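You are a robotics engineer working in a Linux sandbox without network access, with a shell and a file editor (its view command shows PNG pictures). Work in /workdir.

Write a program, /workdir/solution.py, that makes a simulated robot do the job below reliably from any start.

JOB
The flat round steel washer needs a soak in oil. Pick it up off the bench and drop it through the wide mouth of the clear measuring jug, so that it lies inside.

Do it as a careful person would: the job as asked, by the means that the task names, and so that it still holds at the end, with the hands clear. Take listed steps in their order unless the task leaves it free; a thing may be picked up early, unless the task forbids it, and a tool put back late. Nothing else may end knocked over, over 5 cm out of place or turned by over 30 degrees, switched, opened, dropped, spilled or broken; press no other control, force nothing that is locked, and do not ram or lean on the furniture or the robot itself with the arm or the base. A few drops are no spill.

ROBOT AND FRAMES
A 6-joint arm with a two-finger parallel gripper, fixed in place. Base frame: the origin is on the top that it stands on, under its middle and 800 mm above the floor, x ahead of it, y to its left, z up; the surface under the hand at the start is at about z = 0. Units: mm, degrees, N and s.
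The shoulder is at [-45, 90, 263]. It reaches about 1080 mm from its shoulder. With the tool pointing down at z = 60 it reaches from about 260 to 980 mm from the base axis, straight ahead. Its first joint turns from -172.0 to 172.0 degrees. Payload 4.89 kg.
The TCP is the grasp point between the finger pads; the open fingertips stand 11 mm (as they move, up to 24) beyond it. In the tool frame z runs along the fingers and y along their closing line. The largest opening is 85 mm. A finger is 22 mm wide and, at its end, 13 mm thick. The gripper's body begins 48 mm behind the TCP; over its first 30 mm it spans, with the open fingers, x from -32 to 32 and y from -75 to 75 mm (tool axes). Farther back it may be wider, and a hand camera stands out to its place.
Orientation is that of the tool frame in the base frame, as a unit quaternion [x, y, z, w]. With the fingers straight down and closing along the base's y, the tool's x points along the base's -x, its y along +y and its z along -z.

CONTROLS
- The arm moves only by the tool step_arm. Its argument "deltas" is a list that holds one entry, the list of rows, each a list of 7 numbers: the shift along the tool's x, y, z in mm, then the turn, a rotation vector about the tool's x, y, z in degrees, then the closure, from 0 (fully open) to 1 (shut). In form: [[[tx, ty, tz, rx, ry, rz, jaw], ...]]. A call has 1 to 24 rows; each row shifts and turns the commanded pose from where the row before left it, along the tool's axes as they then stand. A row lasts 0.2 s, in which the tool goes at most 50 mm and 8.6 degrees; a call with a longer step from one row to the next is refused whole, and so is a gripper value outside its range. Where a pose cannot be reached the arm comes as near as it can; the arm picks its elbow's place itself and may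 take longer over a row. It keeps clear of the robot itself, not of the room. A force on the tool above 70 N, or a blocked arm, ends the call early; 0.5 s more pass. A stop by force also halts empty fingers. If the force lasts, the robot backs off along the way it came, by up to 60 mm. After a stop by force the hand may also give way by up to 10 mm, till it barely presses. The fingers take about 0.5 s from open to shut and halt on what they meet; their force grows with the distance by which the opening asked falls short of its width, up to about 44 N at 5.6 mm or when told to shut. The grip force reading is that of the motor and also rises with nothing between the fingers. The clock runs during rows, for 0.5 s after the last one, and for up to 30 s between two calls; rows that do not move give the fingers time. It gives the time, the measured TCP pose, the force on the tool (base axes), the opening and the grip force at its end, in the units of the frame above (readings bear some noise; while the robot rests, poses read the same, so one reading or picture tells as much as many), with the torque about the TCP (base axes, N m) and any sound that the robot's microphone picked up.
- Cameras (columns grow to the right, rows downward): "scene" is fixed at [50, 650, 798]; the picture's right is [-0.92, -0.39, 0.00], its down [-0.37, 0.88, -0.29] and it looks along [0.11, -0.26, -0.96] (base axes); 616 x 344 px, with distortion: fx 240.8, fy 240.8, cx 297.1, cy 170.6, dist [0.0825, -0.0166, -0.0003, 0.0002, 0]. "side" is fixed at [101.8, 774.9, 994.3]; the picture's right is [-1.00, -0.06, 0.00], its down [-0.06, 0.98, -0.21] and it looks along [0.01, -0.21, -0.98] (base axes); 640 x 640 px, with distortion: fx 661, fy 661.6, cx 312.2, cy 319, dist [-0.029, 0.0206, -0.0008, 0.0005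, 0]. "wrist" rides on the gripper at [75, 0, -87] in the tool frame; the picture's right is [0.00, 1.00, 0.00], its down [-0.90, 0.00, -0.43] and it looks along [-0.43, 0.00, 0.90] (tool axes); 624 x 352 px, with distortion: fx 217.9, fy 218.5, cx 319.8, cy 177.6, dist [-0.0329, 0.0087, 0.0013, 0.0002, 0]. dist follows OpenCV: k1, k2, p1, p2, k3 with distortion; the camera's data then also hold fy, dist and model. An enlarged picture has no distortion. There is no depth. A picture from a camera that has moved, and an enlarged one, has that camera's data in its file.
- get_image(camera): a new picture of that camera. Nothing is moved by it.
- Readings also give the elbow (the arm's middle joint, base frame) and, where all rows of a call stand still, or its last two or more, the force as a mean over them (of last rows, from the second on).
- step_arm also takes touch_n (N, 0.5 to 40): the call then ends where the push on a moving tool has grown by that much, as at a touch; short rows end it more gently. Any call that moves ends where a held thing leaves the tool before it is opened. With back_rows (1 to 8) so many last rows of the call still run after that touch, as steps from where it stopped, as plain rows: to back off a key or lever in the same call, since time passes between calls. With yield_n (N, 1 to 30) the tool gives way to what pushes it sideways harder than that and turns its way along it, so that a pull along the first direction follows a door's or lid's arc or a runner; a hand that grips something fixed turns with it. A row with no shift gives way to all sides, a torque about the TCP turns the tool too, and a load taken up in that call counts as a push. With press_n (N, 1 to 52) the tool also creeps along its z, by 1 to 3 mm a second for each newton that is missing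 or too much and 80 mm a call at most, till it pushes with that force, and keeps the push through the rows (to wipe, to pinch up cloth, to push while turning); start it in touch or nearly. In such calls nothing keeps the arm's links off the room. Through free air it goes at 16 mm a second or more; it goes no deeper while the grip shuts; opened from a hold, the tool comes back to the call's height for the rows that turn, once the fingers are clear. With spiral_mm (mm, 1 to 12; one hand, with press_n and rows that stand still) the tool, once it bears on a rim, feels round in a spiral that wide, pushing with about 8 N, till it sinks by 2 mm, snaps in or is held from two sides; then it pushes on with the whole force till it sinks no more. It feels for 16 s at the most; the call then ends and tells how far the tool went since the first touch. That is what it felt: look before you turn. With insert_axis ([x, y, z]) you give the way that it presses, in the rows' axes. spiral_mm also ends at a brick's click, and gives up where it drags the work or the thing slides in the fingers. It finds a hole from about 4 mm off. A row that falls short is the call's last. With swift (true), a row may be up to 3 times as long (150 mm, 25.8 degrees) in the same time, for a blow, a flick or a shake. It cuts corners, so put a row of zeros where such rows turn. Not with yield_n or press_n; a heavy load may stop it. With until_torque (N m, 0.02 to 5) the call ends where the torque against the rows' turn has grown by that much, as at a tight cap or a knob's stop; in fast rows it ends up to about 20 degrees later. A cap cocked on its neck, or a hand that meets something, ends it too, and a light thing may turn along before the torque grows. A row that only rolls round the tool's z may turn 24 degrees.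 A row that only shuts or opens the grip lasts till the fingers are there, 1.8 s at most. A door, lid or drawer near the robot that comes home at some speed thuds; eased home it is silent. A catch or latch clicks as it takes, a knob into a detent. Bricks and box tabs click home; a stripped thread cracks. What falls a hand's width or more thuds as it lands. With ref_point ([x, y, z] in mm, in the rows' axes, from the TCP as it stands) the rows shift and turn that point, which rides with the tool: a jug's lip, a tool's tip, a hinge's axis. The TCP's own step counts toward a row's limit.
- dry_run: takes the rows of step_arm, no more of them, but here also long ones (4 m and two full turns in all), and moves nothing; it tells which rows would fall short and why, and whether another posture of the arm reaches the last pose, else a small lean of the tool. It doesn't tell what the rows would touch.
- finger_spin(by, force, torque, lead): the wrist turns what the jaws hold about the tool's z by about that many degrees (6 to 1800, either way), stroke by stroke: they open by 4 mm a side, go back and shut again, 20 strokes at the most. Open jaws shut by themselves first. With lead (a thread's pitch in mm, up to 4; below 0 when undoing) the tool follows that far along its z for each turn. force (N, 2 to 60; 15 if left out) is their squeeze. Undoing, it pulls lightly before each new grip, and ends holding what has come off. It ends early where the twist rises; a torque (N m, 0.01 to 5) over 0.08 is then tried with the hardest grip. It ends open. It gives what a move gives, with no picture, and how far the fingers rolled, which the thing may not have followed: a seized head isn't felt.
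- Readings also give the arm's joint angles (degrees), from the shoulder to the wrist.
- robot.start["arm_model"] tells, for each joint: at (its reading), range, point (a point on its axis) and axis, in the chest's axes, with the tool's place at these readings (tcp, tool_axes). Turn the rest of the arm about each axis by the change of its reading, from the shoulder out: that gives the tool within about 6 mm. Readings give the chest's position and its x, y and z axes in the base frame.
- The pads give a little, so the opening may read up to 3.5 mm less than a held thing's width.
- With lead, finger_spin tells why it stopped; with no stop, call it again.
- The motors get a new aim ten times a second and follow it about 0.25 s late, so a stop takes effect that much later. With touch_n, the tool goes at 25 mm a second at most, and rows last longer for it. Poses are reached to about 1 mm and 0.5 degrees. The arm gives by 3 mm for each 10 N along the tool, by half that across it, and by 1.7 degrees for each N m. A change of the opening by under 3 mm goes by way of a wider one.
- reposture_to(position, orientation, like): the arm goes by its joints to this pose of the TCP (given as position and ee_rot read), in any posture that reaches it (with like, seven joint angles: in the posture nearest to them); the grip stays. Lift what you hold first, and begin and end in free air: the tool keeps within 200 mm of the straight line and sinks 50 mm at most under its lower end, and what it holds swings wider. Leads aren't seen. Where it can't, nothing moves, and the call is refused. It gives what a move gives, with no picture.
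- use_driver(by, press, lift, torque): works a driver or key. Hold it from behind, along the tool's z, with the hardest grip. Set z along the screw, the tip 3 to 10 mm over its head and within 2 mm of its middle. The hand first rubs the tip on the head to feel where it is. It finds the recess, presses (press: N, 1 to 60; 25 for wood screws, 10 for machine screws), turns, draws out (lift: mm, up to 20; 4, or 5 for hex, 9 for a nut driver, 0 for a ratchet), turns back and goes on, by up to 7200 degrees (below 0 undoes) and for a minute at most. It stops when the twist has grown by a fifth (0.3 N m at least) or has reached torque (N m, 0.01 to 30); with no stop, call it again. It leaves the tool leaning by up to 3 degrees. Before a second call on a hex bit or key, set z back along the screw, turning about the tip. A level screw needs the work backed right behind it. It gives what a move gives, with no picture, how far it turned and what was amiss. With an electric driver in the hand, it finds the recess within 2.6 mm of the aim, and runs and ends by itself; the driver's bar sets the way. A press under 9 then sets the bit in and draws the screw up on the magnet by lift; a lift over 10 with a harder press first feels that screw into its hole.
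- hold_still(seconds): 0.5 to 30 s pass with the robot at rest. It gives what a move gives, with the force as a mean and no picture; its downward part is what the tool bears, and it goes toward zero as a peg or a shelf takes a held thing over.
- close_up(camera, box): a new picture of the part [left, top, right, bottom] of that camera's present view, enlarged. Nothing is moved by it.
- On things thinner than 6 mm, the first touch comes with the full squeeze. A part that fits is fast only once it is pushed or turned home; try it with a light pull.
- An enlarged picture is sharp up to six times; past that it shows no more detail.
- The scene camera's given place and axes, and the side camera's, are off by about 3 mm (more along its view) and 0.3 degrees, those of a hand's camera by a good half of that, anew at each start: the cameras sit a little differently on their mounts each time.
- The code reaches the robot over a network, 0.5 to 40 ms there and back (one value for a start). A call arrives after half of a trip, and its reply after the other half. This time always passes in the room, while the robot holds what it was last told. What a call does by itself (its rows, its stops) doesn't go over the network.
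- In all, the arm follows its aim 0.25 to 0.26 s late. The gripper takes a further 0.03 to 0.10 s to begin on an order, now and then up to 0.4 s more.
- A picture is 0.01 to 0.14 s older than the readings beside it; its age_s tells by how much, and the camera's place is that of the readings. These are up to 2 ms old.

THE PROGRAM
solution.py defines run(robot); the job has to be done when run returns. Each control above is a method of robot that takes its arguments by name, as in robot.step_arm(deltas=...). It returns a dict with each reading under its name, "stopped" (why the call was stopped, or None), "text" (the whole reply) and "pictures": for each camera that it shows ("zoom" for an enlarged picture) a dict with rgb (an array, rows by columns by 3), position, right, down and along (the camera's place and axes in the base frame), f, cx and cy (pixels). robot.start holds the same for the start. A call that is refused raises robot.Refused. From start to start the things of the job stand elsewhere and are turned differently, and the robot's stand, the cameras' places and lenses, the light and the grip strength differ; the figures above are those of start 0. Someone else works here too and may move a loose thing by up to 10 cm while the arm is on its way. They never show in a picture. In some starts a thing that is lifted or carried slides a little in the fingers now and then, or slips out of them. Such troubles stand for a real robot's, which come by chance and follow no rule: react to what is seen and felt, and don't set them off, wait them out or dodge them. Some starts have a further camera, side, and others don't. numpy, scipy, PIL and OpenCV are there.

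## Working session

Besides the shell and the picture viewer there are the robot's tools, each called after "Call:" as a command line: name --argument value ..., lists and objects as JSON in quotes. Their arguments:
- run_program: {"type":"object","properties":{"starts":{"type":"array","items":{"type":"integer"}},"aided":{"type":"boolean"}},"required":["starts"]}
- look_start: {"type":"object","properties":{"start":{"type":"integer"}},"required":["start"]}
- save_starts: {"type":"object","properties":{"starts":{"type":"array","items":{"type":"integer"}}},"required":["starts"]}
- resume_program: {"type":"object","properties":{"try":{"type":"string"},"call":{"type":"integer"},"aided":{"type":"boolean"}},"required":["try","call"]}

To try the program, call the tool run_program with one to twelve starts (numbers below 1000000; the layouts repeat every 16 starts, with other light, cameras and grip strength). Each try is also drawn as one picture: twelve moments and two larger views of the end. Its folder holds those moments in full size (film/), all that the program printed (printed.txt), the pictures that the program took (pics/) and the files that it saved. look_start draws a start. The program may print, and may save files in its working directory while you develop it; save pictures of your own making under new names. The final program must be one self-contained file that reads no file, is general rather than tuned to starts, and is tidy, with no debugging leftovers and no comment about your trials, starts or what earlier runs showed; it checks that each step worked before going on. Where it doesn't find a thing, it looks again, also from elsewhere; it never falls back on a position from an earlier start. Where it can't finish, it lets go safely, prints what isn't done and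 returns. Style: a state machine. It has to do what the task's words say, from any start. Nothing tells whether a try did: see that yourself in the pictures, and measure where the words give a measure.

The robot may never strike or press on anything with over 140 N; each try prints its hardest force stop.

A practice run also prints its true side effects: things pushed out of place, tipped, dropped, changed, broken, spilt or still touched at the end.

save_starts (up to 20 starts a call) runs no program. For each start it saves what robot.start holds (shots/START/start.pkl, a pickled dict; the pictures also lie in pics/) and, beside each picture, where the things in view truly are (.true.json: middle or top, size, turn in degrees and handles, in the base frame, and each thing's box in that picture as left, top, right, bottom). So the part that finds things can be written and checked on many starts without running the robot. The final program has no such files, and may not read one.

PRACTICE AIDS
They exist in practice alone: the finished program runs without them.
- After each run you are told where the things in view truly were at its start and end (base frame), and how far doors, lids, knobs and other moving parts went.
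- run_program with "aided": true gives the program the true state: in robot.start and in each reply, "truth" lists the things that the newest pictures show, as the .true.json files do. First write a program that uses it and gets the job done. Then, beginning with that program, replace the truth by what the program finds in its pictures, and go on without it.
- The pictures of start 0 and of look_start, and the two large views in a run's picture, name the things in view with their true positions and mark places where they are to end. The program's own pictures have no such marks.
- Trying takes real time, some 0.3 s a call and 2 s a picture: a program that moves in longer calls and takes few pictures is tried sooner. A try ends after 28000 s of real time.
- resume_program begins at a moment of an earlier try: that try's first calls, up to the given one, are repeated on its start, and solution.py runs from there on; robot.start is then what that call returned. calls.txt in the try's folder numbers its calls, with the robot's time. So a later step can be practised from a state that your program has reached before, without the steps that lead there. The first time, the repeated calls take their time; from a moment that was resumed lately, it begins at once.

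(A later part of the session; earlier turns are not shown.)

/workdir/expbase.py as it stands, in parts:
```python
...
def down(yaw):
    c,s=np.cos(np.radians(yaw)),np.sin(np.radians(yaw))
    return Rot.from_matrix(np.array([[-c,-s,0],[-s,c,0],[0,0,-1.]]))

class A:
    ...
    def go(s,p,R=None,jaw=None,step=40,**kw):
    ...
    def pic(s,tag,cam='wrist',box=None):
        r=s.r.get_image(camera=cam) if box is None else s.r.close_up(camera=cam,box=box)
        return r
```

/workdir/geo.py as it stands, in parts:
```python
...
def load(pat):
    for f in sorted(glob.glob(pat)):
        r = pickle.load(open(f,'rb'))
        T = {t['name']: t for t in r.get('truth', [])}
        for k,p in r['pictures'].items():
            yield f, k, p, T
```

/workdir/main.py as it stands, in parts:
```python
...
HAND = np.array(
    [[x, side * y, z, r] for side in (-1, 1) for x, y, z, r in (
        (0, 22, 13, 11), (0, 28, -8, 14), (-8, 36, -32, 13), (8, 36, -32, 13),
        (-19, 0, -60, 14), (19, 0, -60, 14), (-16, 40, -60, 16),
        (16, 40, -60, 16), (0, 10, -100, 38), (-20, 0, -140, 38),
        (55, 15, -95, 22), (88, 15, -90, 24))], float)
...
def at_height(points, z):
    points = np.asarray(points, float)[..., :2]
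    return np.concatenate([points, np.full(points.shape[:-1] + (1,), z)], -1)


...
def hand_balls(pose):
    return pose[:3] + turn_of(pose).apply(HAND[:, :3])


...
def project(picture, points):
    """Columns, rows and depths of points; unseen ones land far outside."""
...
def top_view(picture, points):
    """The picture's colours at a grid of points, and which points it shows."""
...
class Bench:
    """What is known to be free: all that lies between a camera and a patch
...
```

```bash
cd /workdir && cat runs/013_start3/log.txt | cut -c1-170; grep -v '^    ' runs/013_start0/log.txt | cut -c1-170
cat > showplan.py <<'E'
import sys,pickle,cv2,numpy as np,glob, main as m
ims=[]
for f in [g for a in sys.argv[1:] for g in sorted(glob.glob(a))]:
    views,route,grip,w,j=pickle.load(open(f,'rb')); b=m.Bench(); b.views=views
    c=(w+j)/2; a=np.arange(-380,380,2.); P=np.dstack(np.meshgrid(c[0]+a,c[1]-a))
    room=b.room(m.at_height(P.reshape(-1,2),0)).reshape(P.shape[:2])
    im=np.zeros(P.shape[:2]+(3,))
    for p,_ in views:
        v,s=m.top_view(p,m.at_height(P,0)); u,vv,_=m.project(p,m.at_height(P,0)); s&=(vv<195)|(im.sum(2)==0); im[s]=v[s]
    im=im[:,:,::-1].astype(np.uint8).copy()
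    for lv,col in((0,(0,0,255)),(40,(0,200,0))):
        cv2.drawContours(im,cv2.findContours((room>lv).astype(np.uint8),cv2.RETR_LIST,cv2.CHAIN_APPROX_NONE)[0],-1,col,1)
    q=lambda p:(int((p[0]-c[0]+380)/2),int((380-(p[1]-c[1]))/2))
    for p,p2 in zip(route,route[1:]): cv2.line(im,q(p),q(p2),(255,0,0),2)
    cv2.circle(im,q(j),30,(0,255,255),1)
    if grip is not None:
        for p,r in zip(m.hand_balls(grip),m.HAND[:,3]): cv2.circle(im,q(p),int(r/2),(255,0,255),1)
    cv2.putText(im,f[5:],(3,12),0,.45,(0,255,255),1); ims.append(im)
n=min(4,len(ims))
while len(ims)%n: ims.append(ims[0]*0)
cv2.imwrite('v/a.png',np.vstack([np.hstack(ims[i:i+n]) for i in range(0,len(ims),n)]))
E
python3 showplan.py 'runs/013_*/plan*.pkl'
```

```text
    yellow 850 [(0.53, [377.4, -39.5])]
    yellow 47.0 [(0.49, [379.4, -38.9])]
    bright 850 [(0.58, [335.9, -252.0]), (0.54, [376.4, -16.5]), (0.52, [374.9, -78.0])]
    bright 12.0 [(0.52, [335.4, -252.0])]
    bright 12.0 [(0.49, [375.9, -15.0])]
    bright 12.0 [(0.46, [376.4, -77.0])]
    yellow 850 [(0.97, [289.4, 756.5]), (0.55, [397.4, -35.5]), (0.53, [361.4, -155.5])]
    yellow 47.0 [(0.94, [287.4, 757.1])]
    bright 850 [(0.94, [61.4, 453.0]), (0.6, [401.9, -78.0]), (0.59, [344.9, -250.5])]
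    bright 12.0 [(0.94, [61.4, 452.5])]
search->view_jug t0 pose[472.8, 262.1, 449.7, 0.0, 0.0, 0.0] w85.5 f0.0 washer[61.4, 452.5] jug[287.4, 757.1] 
    yellow 150 [(0.92, [278.4, 752.1])]
    yellow 47.0 [(0.91, [277.7, 752.8])]
view_jug->view_washer t10 pose[172.5, 602.9, 258.2, 73.9, -0.2, -0.3] w85.5 f0.1 washer[61.4, 452.5] jug[277.7, 752.8] 
    bright 250 [(0.98, [53.9, 449.5])]
    bright 12.0 [(0.95, [53.4, 450.0])]
    yellow 130 [(0.62, [268.7, 751.8])]
    yellow 47.0 [(0.54, [269.4, 753.8])]
view_washer->plan t12 pose[60.4, 451.2, 264.4, 82.5, 0.1, 0.2] w85.5 f0.0 washer[53.4, 450.0] jug[277.7, 752.8] 
plan->reach t12 pose[60.4, 451.2, 264.4, 82.5, 0.1, 0.2] w85.5 f0.0 washer[53.4, 450.0] jug[277.7, 752.8] 
   grip [53.4, 450.0, 24.0, 143.2, 0.0, -0.0] end [143.4, 690.0] n 16
    bright 120 [(0.95, [53.9, 448.5])]
   stop [53.8, 447.7, 23.3] [-0.7, 0.1, 0.9] stopped in row 8: the force  [] 
reach->grasp t27 pose[53.8, 447.7, 23.3, 143.2, -0.2, -0.2] w35.8 f0.1 washer[53.9, 448.5] jug[277.7, 752.8] 
grasp->recover t32 pose[54.0, 447.8, 24.3, 143.7, 0.0, 0.0] w19.0 f0.3 washer[53.9, 448.5] jug[277.7, 752.8] 
recover->view_washer t33 pose[53.9, 447.6, 24.1, 143.7, 0.0, 0.0] w35.9 f0.1 washer[53.9, 448.5] jug[277.7, 752.8] 
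    bright 250 [(0.97, [53.9, 546.0])]
    bright 12.0 [(0.91, [52.9, 546.5])]
    yellow 130 [(0.62, [268.7, 755.8])]
    yellow 47.0 [(0.55, [266.7, 755.1])]
view_washer->plan t40 pose[50.4, 547.5, 261.0, 84.4, 0.2, 0.3] w85.1 f0.1 washer[52.9, 546.5] jug[277.7, 752.8] 
plan->reach t40 pose[50.4, 547.5, 261.0, 84.4, 0.2, 0.3] w85.1 f0.1 washer[52.9, 546.5] jug[277.7, 752.8] 
   grip [52.9, 546.5, 24.0, 74.5, -0.0, -0.0] end [152.9, 686.5] n 11
    bright 120 [(0.96, [52.9, 547.0])]
   stop [52.4, 546.3, 23.0] [0.4, -0.3, 1.3] stopped in row 8: the force  [] 
reach->grasp t54 pose[52.4, 546.3, 23.0, 74.5, 0.1, -0.2] w36.4 f0.0 washer[52.9, 547.0] jug[277.7, 752.8] 
grasp->carry t58 pose[52.8, 546.3, 24.0, 74.5, 0.0, 0.0] w23.8 f11.5 washer[52.9, 547.0] jug[277.7, 752.8] 
carry->drop t71 pose[152.8, 686.7, 185.6, 74.5, 0.1, 0.1] w23.7 f11.1 washer[52.9, 547.0] jug[277.7, 752.8] 
    yellow 130 [(0.89, [280.7, 755.8])]
    yellow 47.0 [(0.87, [278.7, 755.1])]
drop->view_washer t82 pose[279.4, 753.5, 140.4, 74.5, 0.1, 0.1] w31.6 f0.1 washer[278.7, 755.1] jug[278.7, 755.1] thud
    bright 250 [(0.84, [277.2, 756.6]), (0.47, [262.2, 780.6]), (0.45, [242.7, 864.6])]
    bright 12.0 [(0.84, [277.7, 756.6])]
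    yellow 130 [(0.92, [277.7, 754.1])]
    yellow 47.0 [(0.88, [277.0, 752.1])]
view_washer->finish t85 pose[279.4, 755.2, 259.1, 70.0, 0.1, 0.1] w85.1 f0.2 washer[278.7, 755.1] jug[277.0, 752.1] 
finish->None t87 pose[278.9, 755.0, 300.2, 70.2, -0.0, -0.2] w85.1 f0.1 washer[278.7, 755.1] jug[277.0, 752.1] 
search->view_jug t0 pose[335.9, 526.9, 403.9, -0.1, 0.0, 0.1] w85.3 f0.0 washer[-5.2, 628.0] jug[207.6, 819.3] 
view_jug->view_washer t9 pose[98.3, 721.8, 259.2, 81.7, -0.4, -0.1] w85.3 f0.1 washer[-5.2, 628.0] jug[207.3, 817.6] 
view_washer->plan t10 pose[-4.5, 628.1, 260.8, 90.8, 0.3, 0.2] w85.3 f0.2 washer[-4.2, 628.5] jug[207.3, 817.6] 
plan->reach t10 pose[-4.5, 628.1, 260.8, 90.8, 0.3, 0.2] w85.3 f0.2 washer[-4.2, 628.5] jug[207.3, 817.6] 
   grip [-4.2, 628.5, 24.0, 90.4, 0.0, -0.0] end [95.8, 718.5] n 10
   stop [-3.6, 626.7, 23.1] [0.6, -0.9, 0.5] stopped in row 9: the force  [] 
reach->grasp t23 pose[-3.6, 626.7, 23.1, 90.2, -0.1, 0.1] w36.7 f0.0 washer[-3.7, 627.5] jug[207.3, 817.6] 
grasp->carry t28 pose[-3.0, 627.3, 24.1, 90.2, 0.0, 0.0] w23.4 f17.3 washer[-3.7, 627.5] jug[207.3, 817.6] 
carry->drop t39 pose[95.1, 720.5, 186.8, 90.3, -0.2, 0.3] w23.4 f17.0 washer[-3.7, 627.5] jug[207.3, 817.6] 
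drop->view_washer t49 pose[206.7, 818.8, 140.5, 90.4, 0.1, -0.2] w31.7 f0.0 washer[206.9, 820.0] jug[206.9, 820.0] thud
view_washer->finish t52 pose[206.6, 819.6, 261.7, 76.0, 0.0, 0.0] w85.3 f0.0 washer[206.9, 820.0] jug[205.3, 818.3] 
finish->None t54 pose[206.8, 819.6, 300.4, 76.0, 0.2, -0.0] w85.3 f0.1 washer[206.9, 820.0] jug[205.3, 818.3] 
```

View /workdir/v/a.png

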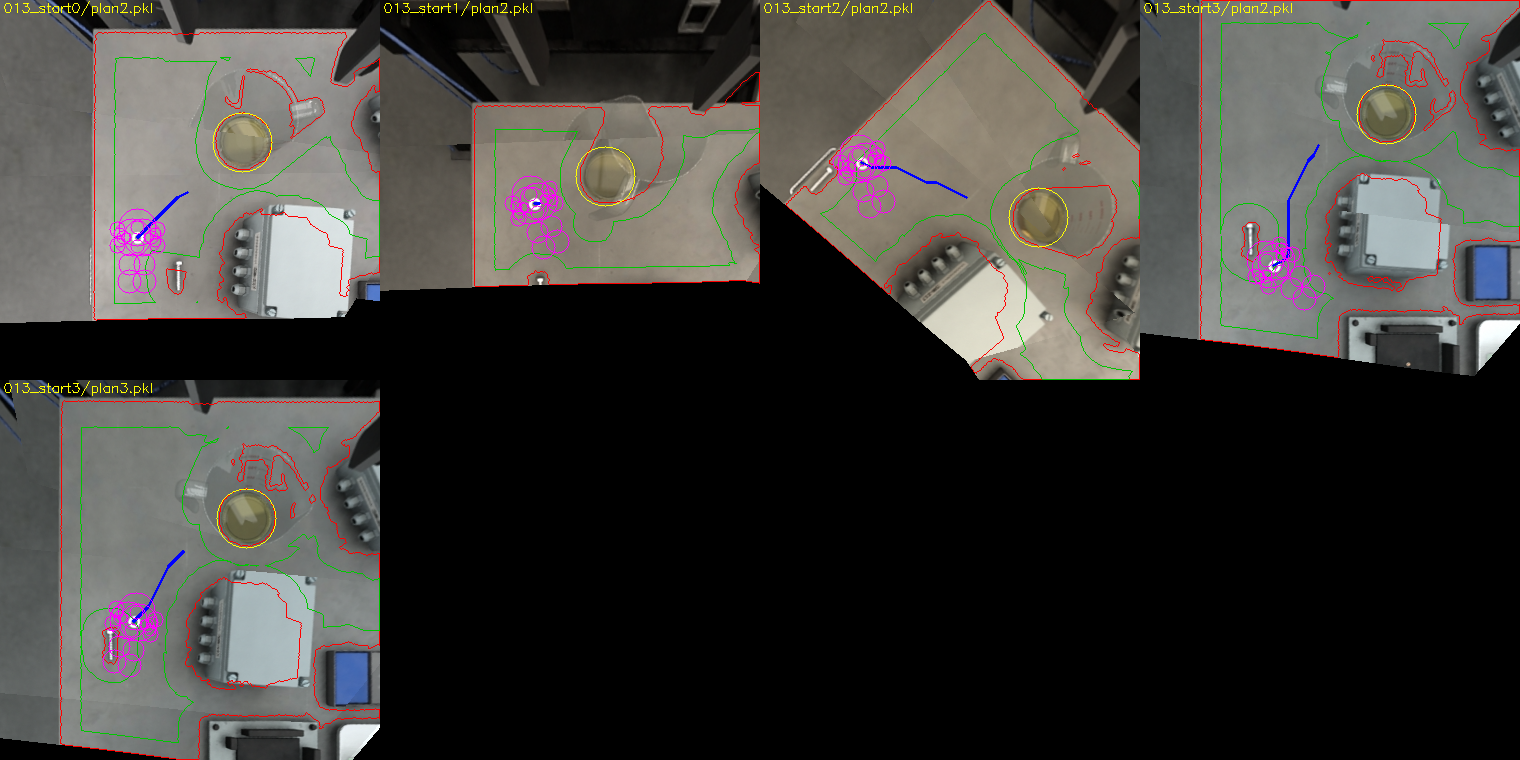

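Call:
run_program --starts '[20,21,22,23,24,25,26,27,28,29,30,31]'

```text
start 20: the program ran to its end; ended at 188 s after 120 calls; force stops 0; side effects: none; picture: runs/014_start20/film.png
truly, at the start (base frame, mm): washer middle [358.0, 488.0, 1.0], turned -147.0 degrees; measuring jug middle [712.0, 503.0, 73.0], turned 114.0 degrees
truly, at the end (base frame, mm): washer middle [723.0, 494.0, 5.0], turned -129.0 degrees; measuring jug middle [712.0, 503.0, 73.0], turned 114.0 degrees; lid thumb screw middle [892.0, 304.0, 69.0], turned -111.0 degrees; lid thumb screw middle [544.0, 311.0, 69.0], turned -139.0 degrees; lid thumb screw middle [618.0, 227.0, 69.0], turned -139.0 degrees; module lid middle [520.0, 216.0, 70.0], turned -139.0 degrees; module lid middle [916.0, 209.0, 70.0], turned -111.0 degrees; lid thumb screw middle [834.0, 153.0, 69.0], turned -111.0 degrees; lid thumb screw middle [997.0, 264.0, 69.0], turned -111.0 degrees; bolt middle [414.0, 428.0, 9.0], turned -135.0 degrees; electronic module middle [905.0, 213.0, 30.0], turned -111.0 degrees; electronic module middle [512.0, 225.0, 30.0], turned -139.0 degrees
truly, parts that move: left bench drawer slides from 0 (shut) to 360 (open) mm: 0 at the start, 0 to 0 on the way, 0 at the end
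Done: the washer lies in the jug.

start 21: the program ran to its end; ended at 62 s after 39 calls; force stops 0; side effects: none; picture: runs/014_start21/film.png
truly, at the start (base frame, mm): washer middle [370.0, 524.0, 1.0], turned 47.0 degrees; measuring jug middle [744.0, 539.0, 73.0], turned 89.0 degrees
truly, at the end (base frame, mm): washer middle [744.0, 526.0, 5.0], turned 54.0 degrees; measuring jug middle [744.0, 539.0, 73.0], turned 89.0 degrees; lid thumb screw middle [892.0, 304.0, 69.0], turned -111.0 degrees; lid thumb screw middle [544.0, 311.0, 69.0], turned -139.0 degrees; lid thumb screw middle [618.0, 227.0, 69.0], turned -139.0 degrees; lid thumb screw middle [997.0, 264.0, 69.0], turned -111.0 degrees; module lid middle [916.0, 209.0, 70.0], turned -111.0 degrees; module lid middle [520.0, 216.0, 70.0], turned -139.0 degrees; electronic module middle [905.0, 213.0, 30.0], turned -111.0 degrees
truly, parts that move: left bench drawer slides from 0 (shut) to 360 (open) mm: 0 at the start, 0 to 0 on the way, 0 at the end
Done: the washer lies in the jug.

start 22: the program ran to its end; ended at 54 s after 41 calls; force stops 0; side effects: none; picture: runs/014_start22/film.png
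truly, at the start (base frame, mm): washer middle [30.0, 850.0, 1.0], turned 91.0 degrees; measuring jug middle [305.0, 821.0, 73.0], turned 107.0 degrees; lid thumb screw middle [204.0, 493.0, 69.0], turned -94.0 degrees; bolt middle [40.0, 604.0, 9.0], turned -90.0 degrees
truly, at the end (base frame, mm): washer middle [310.0, 808.0, 5.0], turned 92.0 degrees; measuring jug middle [305.0, 821.0, 73.0], turned 107.0 degrees; lid thumb screw middle [327.0, 647.0, 69.0], turned -94.0 degrees; lid thumb screw middle [466.0, 896.0, 69.0], turned -66.0 degrees; lid thumb screw middle [215.0, 655.0, 69.0], turned -94.0 degrees; lid thumb screw middle [532.0, 748.0, 69.0], turned -66.0 degrees; module lid middle [550.0, 845.0, 70.0], turned -66.0 degrees; module lid middle [265.0, 570.0, 70.0], turned -94.0 degrees; electronic module middle [539.0, 840.0, 30.0], turned -66.0 degrees; electronic module middle [253.0, 571.0, 30.0], turned -94.0 degrees; lid thumb screw middle [634.0, 794.0, 69.0], turned -66.0 degrees; lid thumb screw middle [315.0, 485.0, 69.0], turned -94.0 degrees; lid thumb screw middle [204.0, 493.0, 69.0], turned -94.0 degrees; bolt middle [40.0, 604.0, 9.0], turned -90.0 degrees
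Done: the washer lies in the jug.

start 23: the program ran to its end; ended at 266 s after 176 calls; force stops 0; side effects: none; picture: runs/014_start23/film.png
truly, at the start (base frame, mm): washer middle [-15.0, 719.0, 1.0], turned 38.0 degrees; measuring jug middle [167.0, 782.0, 73.0], turned -66.0 degrees
truly, at the end (base frame, mm): washer middle [166.0, 799.0, 5.0], turned 167.0 degrees; measuring jug middle [167.0, 782.0, 73.0], turned -66.0 degrees; lid thumb screw middle [215.0, 605.0, 69.0], turned -94.0 degrees; lid thumb screw middle [327.0, 597.0, 69.0], turned -94.0 degrees; module lid middle [265.0, 520.0, 70.0], turned -94.0 degrees; lid thumb screw middle [466.0, 846.0, 69.0], turned -66.0 degrees; electronic module middle [253.0, 521.0, 30.0], turned -94.0 degrees; lid thumb screw middle [204.0, 443.0, 69.0], turned -94.0 degrees; lid thumb screw middle [532.0, 698.0, 69.0], turned -66.0 degrees; lid thumb screw middle [315.0, 435.0, 69.0], turned -94.0 degrees
truly, parts that move: left bench drawer slides from 0 (shut) to 360 (open) mm: 0 at the start, 0 to 0 on the way, 0 at the end
Done: the washer lies in the jug.

start 24: the program ran to its end; ended at 50 s after 41 calls; force stops 0; side effects: none; picture: runs/014_start24/film.png
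truly, at the start (base frame, mm): washer middle [149.0, 861.0, 1.0], turned 104.0 degrees; measuring jug middle [231.0, 707.0, 73.0], turned 9.0 degrees; red nest clamp middle [310.0, 71.0, 222.0], turned to 95.0 degrees (shut -2.0, open 95.0); lid thumb screw middle [315.0, 435.0, 69.0], turned -94.0 degrees; bench scale tare button middle [472.0, 188.0, 19.0], slid to -0.0 (shut 0.0, open 2.0); contact pins middle [310.0, 230.0, 16.0], slid to -0.0 (shut 0.0, open 2.0); lid thumb screw middle [204.0, 443.0, 69.0], turned -94.0 degrees; bench scale middle [560.0, 250.0, 9.0], turned -90.0 degrees; module lid middle [265.0, 520.0, 70.0], turned -94.0 degrees; ink pad middle [510.0, 435.0, 8.0], turned -90.0 degrees; lid thumb screw middle [327.0, 597.0, 69.0], turned -94.0 degrees
truly, at the end (base frame, mm): washer middle [218.0, 707.0, 5.0], turned 105.0 degrees; measuring jug middle [231.0, 707.0, 73.0], turned 9.0 degrees; lid thumb screw middle [215.0, 605.0, 69.0], turned -94.0 degrees; lid thumb screw middle [327.0, 597.0, 69.0], turned -94.0 degrees; module lid middle [265.0, 520.0, 70.0], turned -94.0 degrees; electronic module middle [253.0, 521.0, 30.0], turned -94.0 degrees; lid thumb screw middle [204.0, 443.0, 69.0], turned -94.0 degrees; bolt middle [40.0, 600.0, 9.0], turned -90.0 degrees; lid thumb screw middle [466.0, 846.0, 69.0], turned -66.0 degrees; lid thumb screw middle [315.0, 435.0, 69.0], turned -94.0 degrees; lid thumb screw middle [532.0, 698.0, 69.0], turned -66.0 degrees; module lid middle [550.0, 795.0, 70.0], turned -66.0 degrees; electronic module middle [539.0, 790.0, 30.0], turned -66.0 degrees
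truly, parts that move: red nest clamp turns from -2 (shut) to 95 (open) degrees: 95 at the start, 95 to 95 on the way, 95 at the end; bench scale tare button slides from 0 (shut) to 2 (open) mm: -0 at the start, -0 to -0 on the way, -0 at the end; contact pins slides from 0 (shut) to 2 (open) mm: -0 at the start, -0 to -0 on the way, -0 at the end
Done: the washer lies in the jug.

start 25: the program ran to its end; ended at 49 s after 38 calls; force stops 0; side effects: none; picture: runs/014_start25/film.png
truly, at the start (base frame, mm): washer middle [81.0, 663.0, 1.0], turned -71.0 degrees; measuring jug middle [265.0, 669.0, 73.0], turned 178.0 degrees; bolt middle [-69.0, 450.0, 9.0], turned -90.0 degrees
truly, at the end (base frame, mm): washer middle [284.0, 667.0, 5.0], turned -72.0 degrees; measuring jug middle [265.0, 669.0, 73.0], turned 178.0 degrees; lid thumb screw middle [327.0, 547.0, 69.0], turned -94.0 degrees; lid thumb screw middle [215.0, 555.0, 69.0], turned -94.0 degrees; module lid middle [265.0, 470.0, 70.0], turned -94.0 degrees; lid thumb screw middle [466.0, 796.0, 69.0], turned -66.0 degrees; lid thumb screw middle [532.0, 648.0, 69.0], turned -66.0 degrees; electronic module middle [253.0, 471.0, 30.0], turned -94.0 degrees; module lid middle [550.0, 745.0, 70.0], turned -66.0 degrees; lid thumb screw middle [315.0, 385.0, 69.0], turned -94.0 degrees; lid thumb screw middle [204.0, 393.0, 69.0], turned -94.0 degrees; electronic module middle [539.0, 740.0, 30.0], turned -66.0 degrees; lid thumb screw middle [634.0, 694.0, 69.0], turned -66.0 degrees
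truly, parts that move: left bench drawer slides from 0 (shut) to 360 (open) mm: 0 at the start, 0 to 0 on the way, 0 at the end
Done: the washer lies in the jug.

start 26: the program ran to its end; ended at 252 s after 159 calls; force stops 0; side effects: none; picture: runs/014_start26/film.png
truly, at the start (base frame, mm): washer middle [-1.0, 431.0, 1.0], turned -114.0 degrees; measuring jug middle [143.0, 914.0, 73.0], turned 135.0 degrees; lid thumb screw middle [265.0, 435.0, 69.0], turned -94.0 degrees; red nest clamp middle [260.0, 71.0, 222.0], turned to 95.0 degrees (shut -2.0, open 95.0); ink pad middle [460.0, 435.0, 8.0], turned -90.0 degrees; bench scale middle [510.0, 250.0, 9.0], turned -90.0 degrees; bench scale tare button middle [422.0, 188.0, 19.0], slid to -0.0 (shut 0.0, open 2.0); module lid middle [215.0, 520.0, 70.0], turned -94.0 degrees; lid thumb screw middle [277.0, 597.0, 69.0], turned -94.0 degrees; contact pins middle [260.0, 230.0, 16.0], slid to -0.0 (shut 0.0, open 2.0); lid thumb screw middle [154.0, 443.0, 69.0], turned -94.0 degrees
truly, at the end (base frame, mm): washer middle [154.0, 920.0, 5.0], turned -53.0 degrees; measuring jug middle [147.0, 922.0, 73.0], turned 135.0 degrees; lid thumb screw middle [416.0, 846.0, 69.0], turned -66.0 degrees; lid thumb screw middle [165.0, 605.0, 69.0], turned -94.0 degrees; lid thumb screw middle [277.0, 597.0, 69.0], turned -94.0 degrees; lid thumb screw middle [518.0, 892.0, 69.0], turned -66.0 degrees; module lid middle [500.0, 795.0, 70.0], turned -66.0 degrees; lid thumb screw middle [482.0, 698.0, 69.0], turned -66.0 degrees
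truly, parts that move: red nest clamp turns from -2 (shut) to 95 (open) degrees: 95 at the start, 95 to 95 on the way, 95 at the end; bench scale tare button slides from 0 (shut) to 2 (open) mm: -0 at the start, -0 to -0 on the way, -0 at the end; contact pins slides from 0 (shut) to 2 (open) mm: -0 at the start, -0 to -0 on the way, -0 at the end; left bench drawer slides from 0 (shut) to 360 (open) mm: 0 at the start, 0 to 0 on the way, 0 at the end
Done: the washer lies in the jug.

start 27: the program ran to its end; ended at 52 s after 34 calls; force stops 0; side effects: none; picture: runs/014_start27/film.png
truly, at the start (base frame, mm): washer middle [104.0, 520.0, 1.0], turned 120.0 degrees; measuring jug middle [213.0, 784.0, 73.0], turned -57.0 degrees; lid thumb screw middle [315.0, 485.0, 69.0], turned -94.0 degrees; lid thumb screw middle [204.0, 493.0, 69.0], turned -94.0 degrees; module lid middle [265.0, 570.0, 70.0], turned -94.0 degrees; lid thumb screw middle [327.0, 647.0, 69.0], turned -94.0 degrees; lid thumb screw middle [215.0, 655.0, 69.0], turned -94.0 degrees; electronic module middle [253.0, 571.0, 30.0], turned -94.0 degrees; red nest clamp middle [310.0, 121.0, 222.0], turned to 95.0 degrees (shut -2.0, open 95.0); bolt middle [40.0, 490.0, 9.0], turned -90.0 degrees; ink pad middle [510.0, 485.0, 8.0], turned -90.0 degrees
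truly, at the end (base frame, mm): washer middle [186.0, 770.0, 5.0], turned 148.0 degrees; measuring jug middle [213.0, 784.0, 73.0], turned -57.0 degrees; lid thumb screw middle [215.0, 655.0, 69.0], turned -94.0 degrees; lid thumb screw middle [327.0, 647.0, 69.0], turned -94.0 degrees; module lid middle [265.0, 570.0, 70.0], turned -94.0 degrees; electronic module middle [253.0, 571.0, 30.0], turned -94.0 degrees; lid thumb screw middle [204.0, 493.0, 69.0], turned -94.0 degrees; lid thumb screw middle [315.0, 485.0, 69.0], turned -94.0 degrees; lid thumb screw middle [466.0, 896.0, 69.0], turned -66.0 degrees; bolt middle [40.0, 490.0, 9.0], turned -90.0 degrees; lid thumb screw middle [532.0, 748.0, 69.0], turned -66.0 degrees
truly, parts that move: red nest clamp turns from -2 (shut) to 95 (open) degrees: 95 at the start, 95 to 95 on the way, 95 at the end; left bench drawer slides from 0 (shut) to 360 (open) mm: 0 at the start, 0 to 0 on the way, 0 at the end
Done: the washer lies in the jug.

start 28: the program ran to its end; ended at 68 s after 45 calls; force stops 0; side effects: none; picture: runs/014_start28/film.png
truly, at the start (base frame, mm): washer middle [230.0, 318.0, 1.0], turned -64.0 degrees; measuring jug middle [682.0, 366.0, 73.0], turned -140.0 degrees; lid thumb screw middle [579.0, 276.0, 69.0], turned -139.0 degrees; lid thumb screw middle [653.0, 191.0, 69.0], turned -139.0 degrees; module lid middle [555.0, 180.0, 70.0], turned -139.0 degrees; lid thumb screw middle [457.0, 170.0, 69.0], turned -139.0 degrees; lid thumb screw middle [531.0, 85.0, 69.0], turned -139.0 degrees; electronic module middle [547.0, 189.0, 30.0], turned -139.0 degrees
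truly, at the end (base frame, mm): washer middle [694.0, 378.0, 5.0], turned -66.0 degrees; measuring jug middle [682.0, 366.0, 73.0], turned -140.0 degrees; lid thumb screw middle [579.0, 276.0, 69.0], turned -139.0 degrees; lid thumb screw middle [653.0, 191.0, 69.0], turned -139.0 degrees; module lid middle [555.0, 180.0, 70.0], turned -139.0 degrees; lid thumb screw middle [928.0, 269.0, 69.0], turned -111.0 degrees; electronic module middle [547.0, 189.0, 30.0], turned -139.0 degrees; lid thumb screw middle [870.0, 118.0, 69.0], turned -111.0 degrees; lid thumb screw middle [457.0, 170.0, 69.0], turned -139.0 degrees; module lid middle [951.0, 173.0, 70.0], turned -111.0 degrees; lid thumb screw middle [531.0, 85.0, 69.0], turned -139.0 degrees; electronic module middle [940.0, 178.0, 30.0], turned -111.0 degrees; lid thumb screw middle [1032.0, 229.0, 69.0], turned -111.0 degrees
truly, parts that move: left bench drawer slides from 0 (shut) to 360 (open) mm: 0 at the start, 0 to 0 on the way, 0 at the end; contact pins slides from 0 (shut) to 2 (open) mm: -0 at the start, -0 to -0 on the way, -0 at the end
Done: the washer lies in the jug.

start 29: the program ran to its end; ended at 48 s after 43 calls; force stops 0; side effects: none; picture: runs/014_start29/film.png
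truly, at the start (base frame, mm): washer middle [131.0, 721.0, 1.0], turned -1.0 degrees; measuring jug middle [179.0, 880.0, 73.0], turned 126.0 degrees; red nest clamp middle [310.0, 71.0, 222.0], turned to 95.0 degrees (shut -2.0, open 95.0); lid thumb screw middle [315.0, 435.0, 69.0], turned -94.0 degrees; lid thumb screw middle [204.0, 443.0, 69.0], turned -94.0 degrees
truly, at the end (base frame, mm): washer middle [188.0, 871.0, 5.0], turned 7.0 degrees; measuring jug middle [179.0, 880.0, 73.0], turned 126.0 degrees; lid thumb screw middle [215.0, 605.0, 69.0], turned -94.0 degrees; lid thumb screw middle [466.0, 846.0, 69.0], turned -66.0 degrees; lid thumb screw middle [327.0, 597.0, 69.0], turned -94.0 degrees; module lid middle [265.0, 520.0, 70.0], turned -94.0 degrees; module lid middle [550.0, 795.0, 70.0], turned -66.0 degrees; lid thumb screw middle [568.0, 892.0, 69.0], turned -66.0 degrees; lid thumb screw middle [532.0, 698.0, 69.0], turned -66.0 degrees
truly, parts that move: red nest clamp turns from -2 (shut) to 95 (open) degrees: 95 at the start, 95 to 95 on the way, 95 at the end; left bench drawer slides from 0 (shut) to 360 (open) mm: 0 at the start, 0 to 0 on the way, 0 at the end
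Done: the washer lies in the jug.

start 30: the program ran to its end; ended at 76 s after 51 calls; force stops 0; side effects: none; picture: runs/014_start30/film.png
truly, at the start (base frame, mm): washer middle [17.0, 536.0, 1.0], turned -84.0 degrees; measuring jug middle [151.0, 895.0, 73.0], turned -134.0 degrees; lid thumb screw middle [165.0, 605.0, 69.0], turned -94.0 degrees; lid thumb screw middle [154.0, 443.0, 69.0], turned -94.0 degrees; module lid middle [215.0, 520.0, 70.0], turned -94.0 degrees; lid thumb screw middle [277.0, 597.0, 69.0], turned -94.0 degrees; electronic module middle [203.0, 521.0, 30.0], turned -94.0 degrees; lid thumb screw middle [265.0, 435.0, 69.0], turned -94.0 degrees; bolt middle [-134.0, 500.0, 9.0], turned -90.0 degrees
truly, at the end (base frame, mm): washer middle [166.0, 913.0, 5.0], turned -95.0 degrees; measuring jug middle [151.0, 895.0, 73.0], turned -134.0 degrees; lid thumb screw middle [416.0, 846.0, 69.0], turned -66.0 degrees; lid thumb screw middle [165.0, 605.0, 69.0], turned -94.0 degrees; lid thumb screw middle [277.0, 597.0, 69.0], turned -94.0 degrees; lid thumb screw middle [518.0, 892.0, 69.0], turned -66.0 degrees; module lid middle [500.0, 795.0, 70.0], turned -66.0 degrees; lid thumb screw middle [482.0, 698.0, 69.0], turned -66.0 degrees; electronic module middle [489.0, 790.0, 30.0], turned -66.0 degrees; module lid middle [215.0, 520.0, 70.0], turned -94.0 degrees
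truly, parts that move: left bench drawer slides from 0 (shut) to 360 (open) mm: 0 at the start, 0 to 0 on the way, 0 at the end
Done: the washer lies in the jug.

start 31: the program ran to its end; ended at 70 s after 41 calls; force stops 0; side effects: none; picture: runs/014_start31/film.png
truly, at the start (base frame, mm): washer middle [409.0, 503.0, 1.0], turned -33.0 degrees; measuring jug middle [809.0, 376.0, 73.0], turned -167.0 degrees; bolt middle [435.0, 378.0, 9.0], turned -135.0 degrees; lid thumb screw middle [544.0, 240.0, 69.0], turned -139.0 degrees
truly, at the end (base frame, mm): washer middle [822.0, 377.0, 5.0], turned -33.0 degrees; measuring jug middle [809.0, 376.0, 73.0], turned -167.0 degrees; lid thumb screw middle [892.0, 234.0, 69.0], turned -111.0 degrees; lid thumb screw middle [997.0, 194.0, 69.0], turned -111.0 degrees; module lid middle [916.0, 138.0, 70.0], turned -111.0 degrees; lid thumb screw middle [834.0, 82.0, 69.0], turned -111.0 degrees; lid thumb screw middle [618.0, 156.0, 69.0], turned -139.0 degrees; electronic module middle [904.0, 142.0, 30.0], turned -111.0 degrees; lid thumb screw middle [544.0, 240.0, 69.0], turned -139.0 degrees; lid thumb screw middle [939.0, 42.0, 69.0], turned -111.0 degrees; module lid middle [520.0, 145.0, 70.0], turned -139.0 degrees
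truly, parts that move: left bench drawer slides from 0 (shut) to 360 (open) mm: 0 at the start, 0 to 0 on the way, 0 at the end
Done: the washer lies in the jug.
```

```bash
cd /workdir; cp main.py main_v1.py
cat > brief.py <<'E'
import sys,re,glob
for d in [g for a in sys.argv[1:] for g in sorted(glob.glob(a))]:
    print('==',d); out=[]
    for l in open(d+'/log.txt'):
        l=re.sub(r'(\d)\.\d(?=[,\]])',r'\1',l.rstrip()).replace(', ',',')
        if l.startswith('    '): continue
        if l.startswith('   grip'): out.append('\n G'+l[7:].split(' n ')[0]); continue
        if l.startswith('   stop'):
            p=re.findall(r'\[[^\]]*\]',l)
            if 'force' in l and float(p[0][:-1].split(',')[2])<27: continue
            out.append('STOP'+p[0]+p[1]+l.split(':')[-1][:14]+('thud' if 'thud' in l else '')); continue
        a=l.split()[0].split('->')
        if a[0]=='grasp': out.append('grasp '+' '.join(l.split()[3:5]))
        elif a[0] in('carry','drop','pull'): out.append(a[0]+'>'+a[1][:3]+('(thud)' if 'thud' in l else ''))
        elif a[0]=='view_washer': out.append('W'+l.split()[5][6:]+('' if a[1]=='plan' else '>'+a[1]))
        elif a[0]=='view_jug': out.append('J'+l.split()[6][3:])
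        elif a[0]=='search': out.append('search'+l.split()[1])
        elif a[0]=='reach' and a[1]!='grasp': out.append('reach>'+a[1][:6])
        elif a[0] not in('plan','reach','recover','finish'): out.append(a[0])
    print(' '.join(out))
E
python3 brief.py runs/014_start2[0367] runs/014_start30
```

```text
== runs/014_start20
searcht0 J[719,487] W[359,485] 
 G [359,485,24,113,0,-0] end [569,495] reach>view_w W[283,429] 
 G [283,429,24,126,0,-0] end [583,429] grasp w24.0 f9.4 STOP[585,430,161][0,-0,0] the held  [] carry>rec W[593,432] 
 G [593,432,24,66,-0,-0] end [583,432] grasp w23.1 f7.4 carry>rec W[593,431] 
 G [593,431,24,66,-0,-0] end [583,431] grasp w23.0 f6.7 carry>rec W[595,431] 
 G [595,431,24,65,-0,-0] end [585,431] grasp w23.0 f6.8 STOP[595,431,57][0,-0,-0] the held t [] carry>rec W[594,430] 
 G [594,430,24,65,-0,-0] end [594,420] grasp w23.0 f7.3 carry>dro drop>vie(thud) W[721,492]>finish
== runs/014_start23
searcht0 J[164,793] W[-13,717] 
 G [-13,717,24,141,0,-0] end [26,737] grasp w23.2 f7.9 STOP[24,735,58][-1,0,0] the held  [] carry>rec W[6,726] 
 G [6,726,24,109,0,-0] end [26,736] grasp w23.0 f7.3 STOP[27,737,75][0,0,0] the held t [] carry>rec W[68,744] 
 G [70,746,25,44,-9,-9] end [38,724] grasp w21.8 f2.8 pull>vie W[70,742] 
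 G [72,744,25,44,-10,-9] end [40,722] grasp w23.1 f5.4 STOP[68,740,27][0,-0,0] the held t [] pull>vie W[71,740] 
 G [73,742,25,44,-10,-9] end [41,720] grasp w23.2 f6.1 STOP[67,739,27][0,0,-0] the held t [] pull>vie W[71,739] 
 G [73,741,25,44,-10,-9] end [51,709] grasp w23.3 f6.5 STOP[66,735,29][-0,-0,-0] the held t [] pull>vie W[70,736] 
 G [72,738,25,44,-10,-9] end [40,726] grasp w23.3 f4.4 STOP[67,734,28][0,-0,-0] the held t [] pull>vie W[72,734] 
 G [73,736,25,54,-8,-11] end [42,724] grasp w23.2 f5.0 pull>vie W[45,722] 
 G [45,722,24,66,-0,-0] end [45,712] grasp w23.9 f7.2 carry>dro drop>vie(thud) W[163,794]>finish
== runs/014_start26
searcht0 J[154,907] W[-0,432] 
 G [-0,432,24,130,0,-0] end [60,792] grasp w20.7 f0.8 W[30,499] 
 G [30,499,24,-13,-0,0] end [60,789] grasp w23.3 f10.6 carry>dro STOP[116,859,187][0,0,-0] the held  [] thud drop>rec(thud) W[103,865] 
 G [101,863,26,43,-19,-18] end [43,815] grasp w23.5 f7.6 STOP[65,828,28][0,0,0] the held  [] pull>vie W[80,842] 
 G [82,843,25,24,-12,-5] end [60,812] grasp w20.9 f0.1 W[70,838] 
 G [70,838,24,75,-0,-0] end [50,818] STOP[70,839,36][0,-0,0] the force  [] reach>view_w W[70,838] 
 G [73,840,25,35,-11,-8] end [50,818] grasp w23.9 f10.6 STOP[70,839,28][0,-0,-0] the held t [] pull>vie W[68,840] 
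 G [68,840,24,75,-0,-0] end [48,820] grasp w23.0 f7.8 carry>rec(thud) W[-48,844] 
 G [-48,844,24,113,0,-0] end [21,854] grasp w23.7 f10.6 carry>dro drop>vie(thud) W[155,917]>finish
== runs/014_start27
searcht0 J[204,795] W[102,519] 
 G [102,519,24,-1,-0,0] end [112,679] grasp w24.1 f13.5 carry>dro STOP[171,758,187][0,0,0] the held  [] thud drop>rec(thud) W[171,758]>finish
== runs/014_start30
searcht0 J[164,910] W[18,537] 
 G [18,537,24,58,-0,-0] end [188,767] reach>view_w W[24,485] 
 G [24,485,24,57,-0,-0] end [184,765] grasp w24.2 f15.7 carry>dro drop>vie(thud) W[166,911]>finish
```

```bash
cd /workdir && grep -v '^    ' runs/014_start20/log.txt | grep -E '^(reach|grasp|carry|   stop)' | cut -c1-105 | sed -n '6,22p'; echo; grep -v '^    ' runs/014_start23/log.txt | grep -E '^(reach|grasp|pull|   stop)' | cut -c1-105 | sed -n '9,24p'; grep -n 'left\|slid' runs/014_start23/calls.txt | head -3; head -c 300 runs/014_start23/printed.txt
```

```text
carry->recover t67 pose[585.7, 430.5, 161.6, 126.4, -0.1, -0.1] w19.9 f0.0 washer[284.4, 433.0] jug[719.1
   stop [594.3, 432.2, 22.9] [1.2, 0.7, -0.5] stopped in row 9: the force  [] 
reach->grasp t87 pose[594.3, 432.2, 22.9, 66.3, 0.0, 0.0] w35.5 f0.1 washer[594.2, 432.5] jug[717.4, 488.
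grasp->carry t92 pose[594.5, 432.0, 23.9, 66.3, 0.0, 0.0] w23.1 f7.4 washer[594.2, 432.5] jug[717.4, 488.
carry->recover t93 pose[594.3, 432.7, 56.9, 65.9, 0.0, 0.0] w19.9 f0.1 washer[594.2, 432.5] jug[717.4, 48
   stop [594.8, 432.7, 23.2] [0.4, 0.2, -0.7] stopped in row 8: the force  [] 
reach->grasp t112 pose[594.8, 432.7, 23.2, 65.9, 0.0, 0.0] w36.6 f0.1 washer[594.4, 432.7] jug[717.1, 487
grasp->carry t116 pose[594.8, 432.4, 24.0, 65.9, -0.0, -0.2] w23.0 f6.7 washer[594.4, 432.7] jug[717.1, 4
carry->recover t118 pose[594.1, 433.1, 57.4, 66.0, -0.2, 0.4] w19.6 f0.2 washer[594.4, 432.7] jug[717.1, 
   stop [595.9, 431.8, 22.9] [-0.3, 0.0, 1.3] stopped in row 9: the force  [] 
reach->grasp t137 pose[595.9, 431.8, 22.9, 65.9, 0.1, -0.1] w36.0 f0.0 washer[595.6, 431.6] jug[718.1, 48
grasp->carry t142 pose[596.0, 431.5, 24.2, 65.9, -0.2, -0.3] w23.0 f6.8 washer[595.6, 431.6] jug[718.1, 4
   stop [595.9, 431.6, 57.5] [0.0, -0.5, -0.3] stopped in row 5: the held t [] 
carry->recover t144 pose[595.9, 431.6, 57.5, 65.9, 0.3, -0.1] w20.0 f0.1 washer[595.6, 431.6] jug[718.1, 
   stop [595.1, 430.7, 23.0] [0.0, 0.0, 0.8] stopped in row 9: the force  [] 
reach->grasp t163 pose[595.1, 430.7, 23.0, 66.0, -0.1, 0.1] w36.5 f0.0 washer[595.4, 431.1] jug[717.7, 48
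grasp->carry t167 pose[595.2, 431.3, 23.9, 66.0, 0.0, 0.0] w23.0 f7.3 washer[595.4, 431.1] jug[717.7, 487

   stop [67.6, 743.0, 25.0] [0.6, -0.1, 1.5] stopped in row 9: the force  [] 
reach->grasp t78 pose[67.6, 743.0, 25.0, 44.5, -10.1, -10.0] w36.1 f0.1 washer[66.8, 742.7] jug[162.0, 79
grasp->pull t88 pose[68.0, 742.9, 26.4, 44.5, -10.2, -10.3] w21.8 f2.8 washer[66.8, 742.7] jug[162.0, 792
pull->view_washer t92 pose[37.7, 722.9, 28.3, 44.5, -10.2, -10.2] w36.4 f0.1 washer[36.4, 722.7] jug[162.
   stop [72.0, 742.8, 24.9] [-1.3, -0.2, 0.6] stopped in row 9: the force  [] 
reach->grasp t111 pose[72.0, 742.8, 24.9, 44.7, -10.1, -10.1] w36.4 f0.5 washer[69.4, 740.7] jug[163.0, 7
grasp->pull t116 pose[72.0, 742.4, 26.0, 44.4, -9.8, -10.0] w23.1 f5.4 washer[69.4, 740.7] jug[163.0, 792
   stop [68.0, 740.9, 27.4] [0.4, -0.9, 0.3] stopped in row 3: the held t [] 
pull->view_washer t118 pose[68.0, 740.9, 27.3, 44.4, -10.0, -9.9] w36.5 f0.0 washer[65.4, 739.2] jug[163.
   stop [72.1, 740.3, 25.3] [0.0, -0.7, 0.2] stopped in row 7: the force  [] 
reach->grasp t137 pose[72.1, 740.3, 25.3, 44.7, -10.0, -9.5] w35.8 f0.1 washer[69.9, 739.2] jug[165.3, 79
grasp->pull t141 pose[71.6, 741.7, 25.9, 44.1, -10.2, -9.7] w23.2 f6.1 washer[69.9, 739.2] jug[165.3, 795
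   stop [67.0, 739.3, 27.2] [0.7, 0.1, -0.1] stopped in row 3: the held t [] 
pull->view_washer t144 pose[67.4, 739.3, 27.1, 44.1, -10.2, -9.7] w36.4 f0.0 washer[65.3, 736.8] jug[165.
   stop [72.3, 741.0, 24.8] [-0.2, -0.7, -0.1] stopped in row 10: the force [] 
reach->grasp t163 pose[72.3, 741.0, 24.8, 44.5, -9.9, -9.5] w35.8 f0.1 washer[70.3, 737.8] jug[165.0, 795
Done: the washer lies in the jug.
```

```bash
cd /workdir && for d in runs/010_*; do echo $d; awk '{printf "%s ", ($1=="leg")? $2 : $1}' $d/log.txt; echo; done
cat expbase.py > solution.py && cat >> solution.py <<'E'
def run(robot):
    a=A(robot); log=open('log.txt','w')
    def W():
        for i in range(3):
            T={t['name']:t for t in a.pic('x')['truth']}
            if 'washer' in T: return np.array(T['washer']['centre']),T['washer']['tilt']
            a.go(np.array(a.last['position'])+[0,0,30])
    J=lambda w:1-w/85.2
    T={t['name']:t for t in robot.start['truth']}
    w=np.array(T['washer']['centre']); az=np.degrees(np.arctan2(w[1],w[0])); R=down(az)
    a.go(np.array([w[0],w[1],330]),R,jaw=J(36)); a.go(np.array([w[0],w[1],70]),R); a.last=robot.hold_still(seconds=3)
    w,_=W()
    for rep in range(36):
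        v=rep%3
        a.go(np.array([w[0],w[1],45]),R,jaw=J(36 if v==0 else 32)); a.go(np.array([w[0],w[1],31]),R)
        a.go(np.array([w[0],w[1],15]),R,step=1.5,touch_n=3); z0=a.last['position'][2]
        rows=[[0,0,-.15,0,0,0,J(x)] for x in np.linspace(33,30,3)] if v==0 else []
        rows+=[[0,0,0.05,0,0,0,J(x)] for x in np.linspace(28,20.5,12)]; a.jaw=J(20.5)
        if v==2: rows+=[[0,0,0,0,0,0,J(x)] for x in np.linspace(20,18,5)]; a.jaw=J(18)
        a.last=robot.step_arm(deltas=[rows]); g=(a.last['grip_width'],a.last['grip_force'],a.last['position'][2],a.last['contact_force'][2])
        a.go(np.array([w[0],w[1],59]),R,step=8); g2=(a.last['grip_width'],a.last['grip_force'])
        ok=g2[0]>21.3
        if ok: a.go(np.array([w[0],w[1],25]),R,step=8); g3=a.last['grip_width']>21.3
        a.grip(J(32)); a.go(np.array([w[0],w[1],60]),R)
        w2,t=W(); print(v,z0,g,g2,'OK' if ok and g3 else 'DOWN' if ok else 'LOST',np.round(np.linalg.norm(w2-w)),file=log,flush=True); w=w2
        if w[2]>3 or w[2]<-3: break
E
```

```text
runs/010_start0
6 9 5 0 6 kept 0 gone 
runs/010_start16
6 2 2 0 11 kept 0 4 2 0 7 0 9 12 gone 
runs/010_start22
1 0 16 2 0 2 kept 
```

Call:
run_program --starts '[20,23]' --aided true

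```text
start 20: the program ran to its end; ended at 457 s after 323 calls; force stops 0; side effects: none; picture: runs/015_start20/film.png
truly, at the start (base frame, mm): washer middle [358.0, 488.0, 1.0], turned -147.0 degrees; measuring jug middle [712.0, 503.0, 73.0], turned 114.0 degrees
truly, at the end (base frame, mm): washer middle [265.0, 421.0, 1.0], turned -141.0 degrees; measuring jug middle [712.0, 503.0, 73.0], turned 114.0 degrees; bolt middle [414.0, 428.0, 9.0], turned -135.0 degrees; left bench drawer middle [368.0, 339.0, -125.0], slid to 0.0 (shut 0.0, open 360.0); lid thumb screw middle [422.0, 205.0, 69.0], turned -139.0 degrees; lid thumb screw middle [544.0, 311.0, 69.0], turned -139.0 degrees; electronic module middle [512.0, 225.0, 30.0], turned -139.0 degrees; module lid middle [520.0, 216.0, 70.0], turned -139.0 degrees; lid thumb screw middle [495.0, 120.0, 69.0], turned -139.0 degrees; lid thumb screw middle [618.0, 227.0, 69.0], turned -139.0 degrees
truly, parts that move: left bench drawer slides from 0 (shut) to 360 (open) mm: 0 at the start, 0 to 0 on the way, 0 at the end

start 23: the program ran to its end; ended at 454 s after 322 calls; force stops 0; side effects: none; picture: runs/015_start23/film.png
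truly, at the start (base frame, mm): washer middle [-15.0, 719.0, 1.0], turned 38.0 degrees; measuring jug middle [167.0, 782.0, 73.0], turned -66.0 degrees
truly, at the end (base frame, mm): washer middle [-27.0, 715.0, 1.0], turned 46.0 degrees; measuring jug middle [167.0, 782.0, 73.0], turned -66.0 degrees; bolt middle [-90.0, 500.0, 9.0], turned -90.0 degrees; lid thumb screw middle [215.0, 605.0, 69.0], turned -94.0 degrees; left bench drawer middle [70.0, 500.0, -125.0], slid to 0.0 (shut 0.0, open 360.0); electronic module middle [253.0, 521.0, 30.0], turned -94.0 degrees; module lid middle [265.0, 520.0, 70.0], turned -94.0 degrees; lid thumb screw middle [204.0, 443.0, 69.0], turned -94.0 degrees; lid thumb screw middle [327.0, 597.0, 69.0], turned -94.0 degrees; lid thumb screw middle [315.0, 435.0, 69.0], turned -94.0 degrees
truly, parts that move: left bench drawer slides from 0 (shut) to 360 (open) mm: 0 at the start, 0 to 0 on the way, 0 at the end
```

```bash
cd /workdir && cp solution.py exp11.py; for d in runs/015_*; do echo $d; for v in 0 1 2; do grep "^$v" $d/log.txt | awk '{printf "%s/%s%s%s%s ", $(NF-1),$NF,$3,$4,$5}' | tr -d '('; echo; done; done
```

```text
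runs/015_start20
OK/2.023.1,7.1,24.0, OK/3.023.2,7.1,24.1, OK/0.023.3,7.1,23.9, OK/1.023.0,7.2,24.0, OK/1.023.2,7.6,24.3, OK/1.023.3,6.8,24.0, DOWN/1.023.2,7.2,23.9, OK/1.023.4,7.0,24.0, OK/1.023.3,7.7,24.2, OK/2.023.3,7.0,24.2, OK/2.023.1,7.6,24.1, OK/1.023.3,8.2,23.8, 
OK/1.022.9,7.5,24.0, DOWN/1.023.1,7.6,24.1, OK/1.023.0,6.9,24.0, OK/1.023.2,7.2,24.0, OK/1.022.9,7.2,24.1, OK/1.023.3,6.9,24.0, LOST/1.023.0,7.5,24.2, OK/1.023.1,6.9,24.1, LOST/0.023.4,7.3,23.9, OK/2.023.4,7.7,24.0, OK/1.023.5,6.9,23.9, OK/1.023.2,7.6,24.0, 
LOST/3.023.2,14.8,24.3, LOST/1.023.2,14.3,23.9, OK/1.023.2,14.5,24.1, OK/1.023.2,14.5,23.8, OK/2.023.3,14.7,23.9, LOST/1.023.2,14.1,23.8, OK/1.023.1,14.3,23.9, OK/1.023.2,14.5,23.9, OK/1.023.5,14.4,24.1, OK/2.023.2,14.9,24.3, OK/2.023.1,14.1,24.0, OK/1.023.2,14.4,24.1, 
runs/015_start23
OK/3.023.6,7.4,23.8, OK/0.023.3,8.0,24.0, OK/4.023.3,7.1,24.1, LOST/1.023.3,8.2,23.9, OK/0.023.1,7.4,24.0, OK/1.023.3,7.2,23.8, LOST/2.023.2,7.3,23.8, DOWN/2.023.3,7.8,24.0, OK/1.023.7,7.2,24.1, OK/2.023.7,7.1,23.9, OK/3.023.2,7.2,24.1, LOST/2.023.3,7.5,24.0, 
OK/3.023.3,6.2,24.0, OK/1.023.4,7.1,24.3, OK/0.023.1,8.1,24.0, OK/2.023.1,7.1,23.9, OK/2.023.4,8.2,24.1, OK/1.023.2,7.5,24.0, OK/0.023.0,7.7,24.1, OK/1.024.0,7.3,24.1, OK/1.023.7,7.3,23.9, DOWN/1.023.5,7.2,24.1, OK/1.023.0,7.8,24.1, OK/2.023.5,7.3,24.0, 
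OK/1.023.3,15.1,24.0, OK/2.023.3,14.9,24.1, OK/1.023.1,15.0,24.0, LOST/2.023.1,15.0,24.1, OK/2.023.2,15.4,24.2, OK/1.023.3,15.2,23.8, LOST/9.023.0,15.5,24.0, OK/1.023.6,15.3,23.9, OK/1.023.8,15.5,24.2, OK/0.023.0,15.2,24.0, LOST/9.023.2,15.0,24.1, OK/2.023.0,15.1,24.0, 
```

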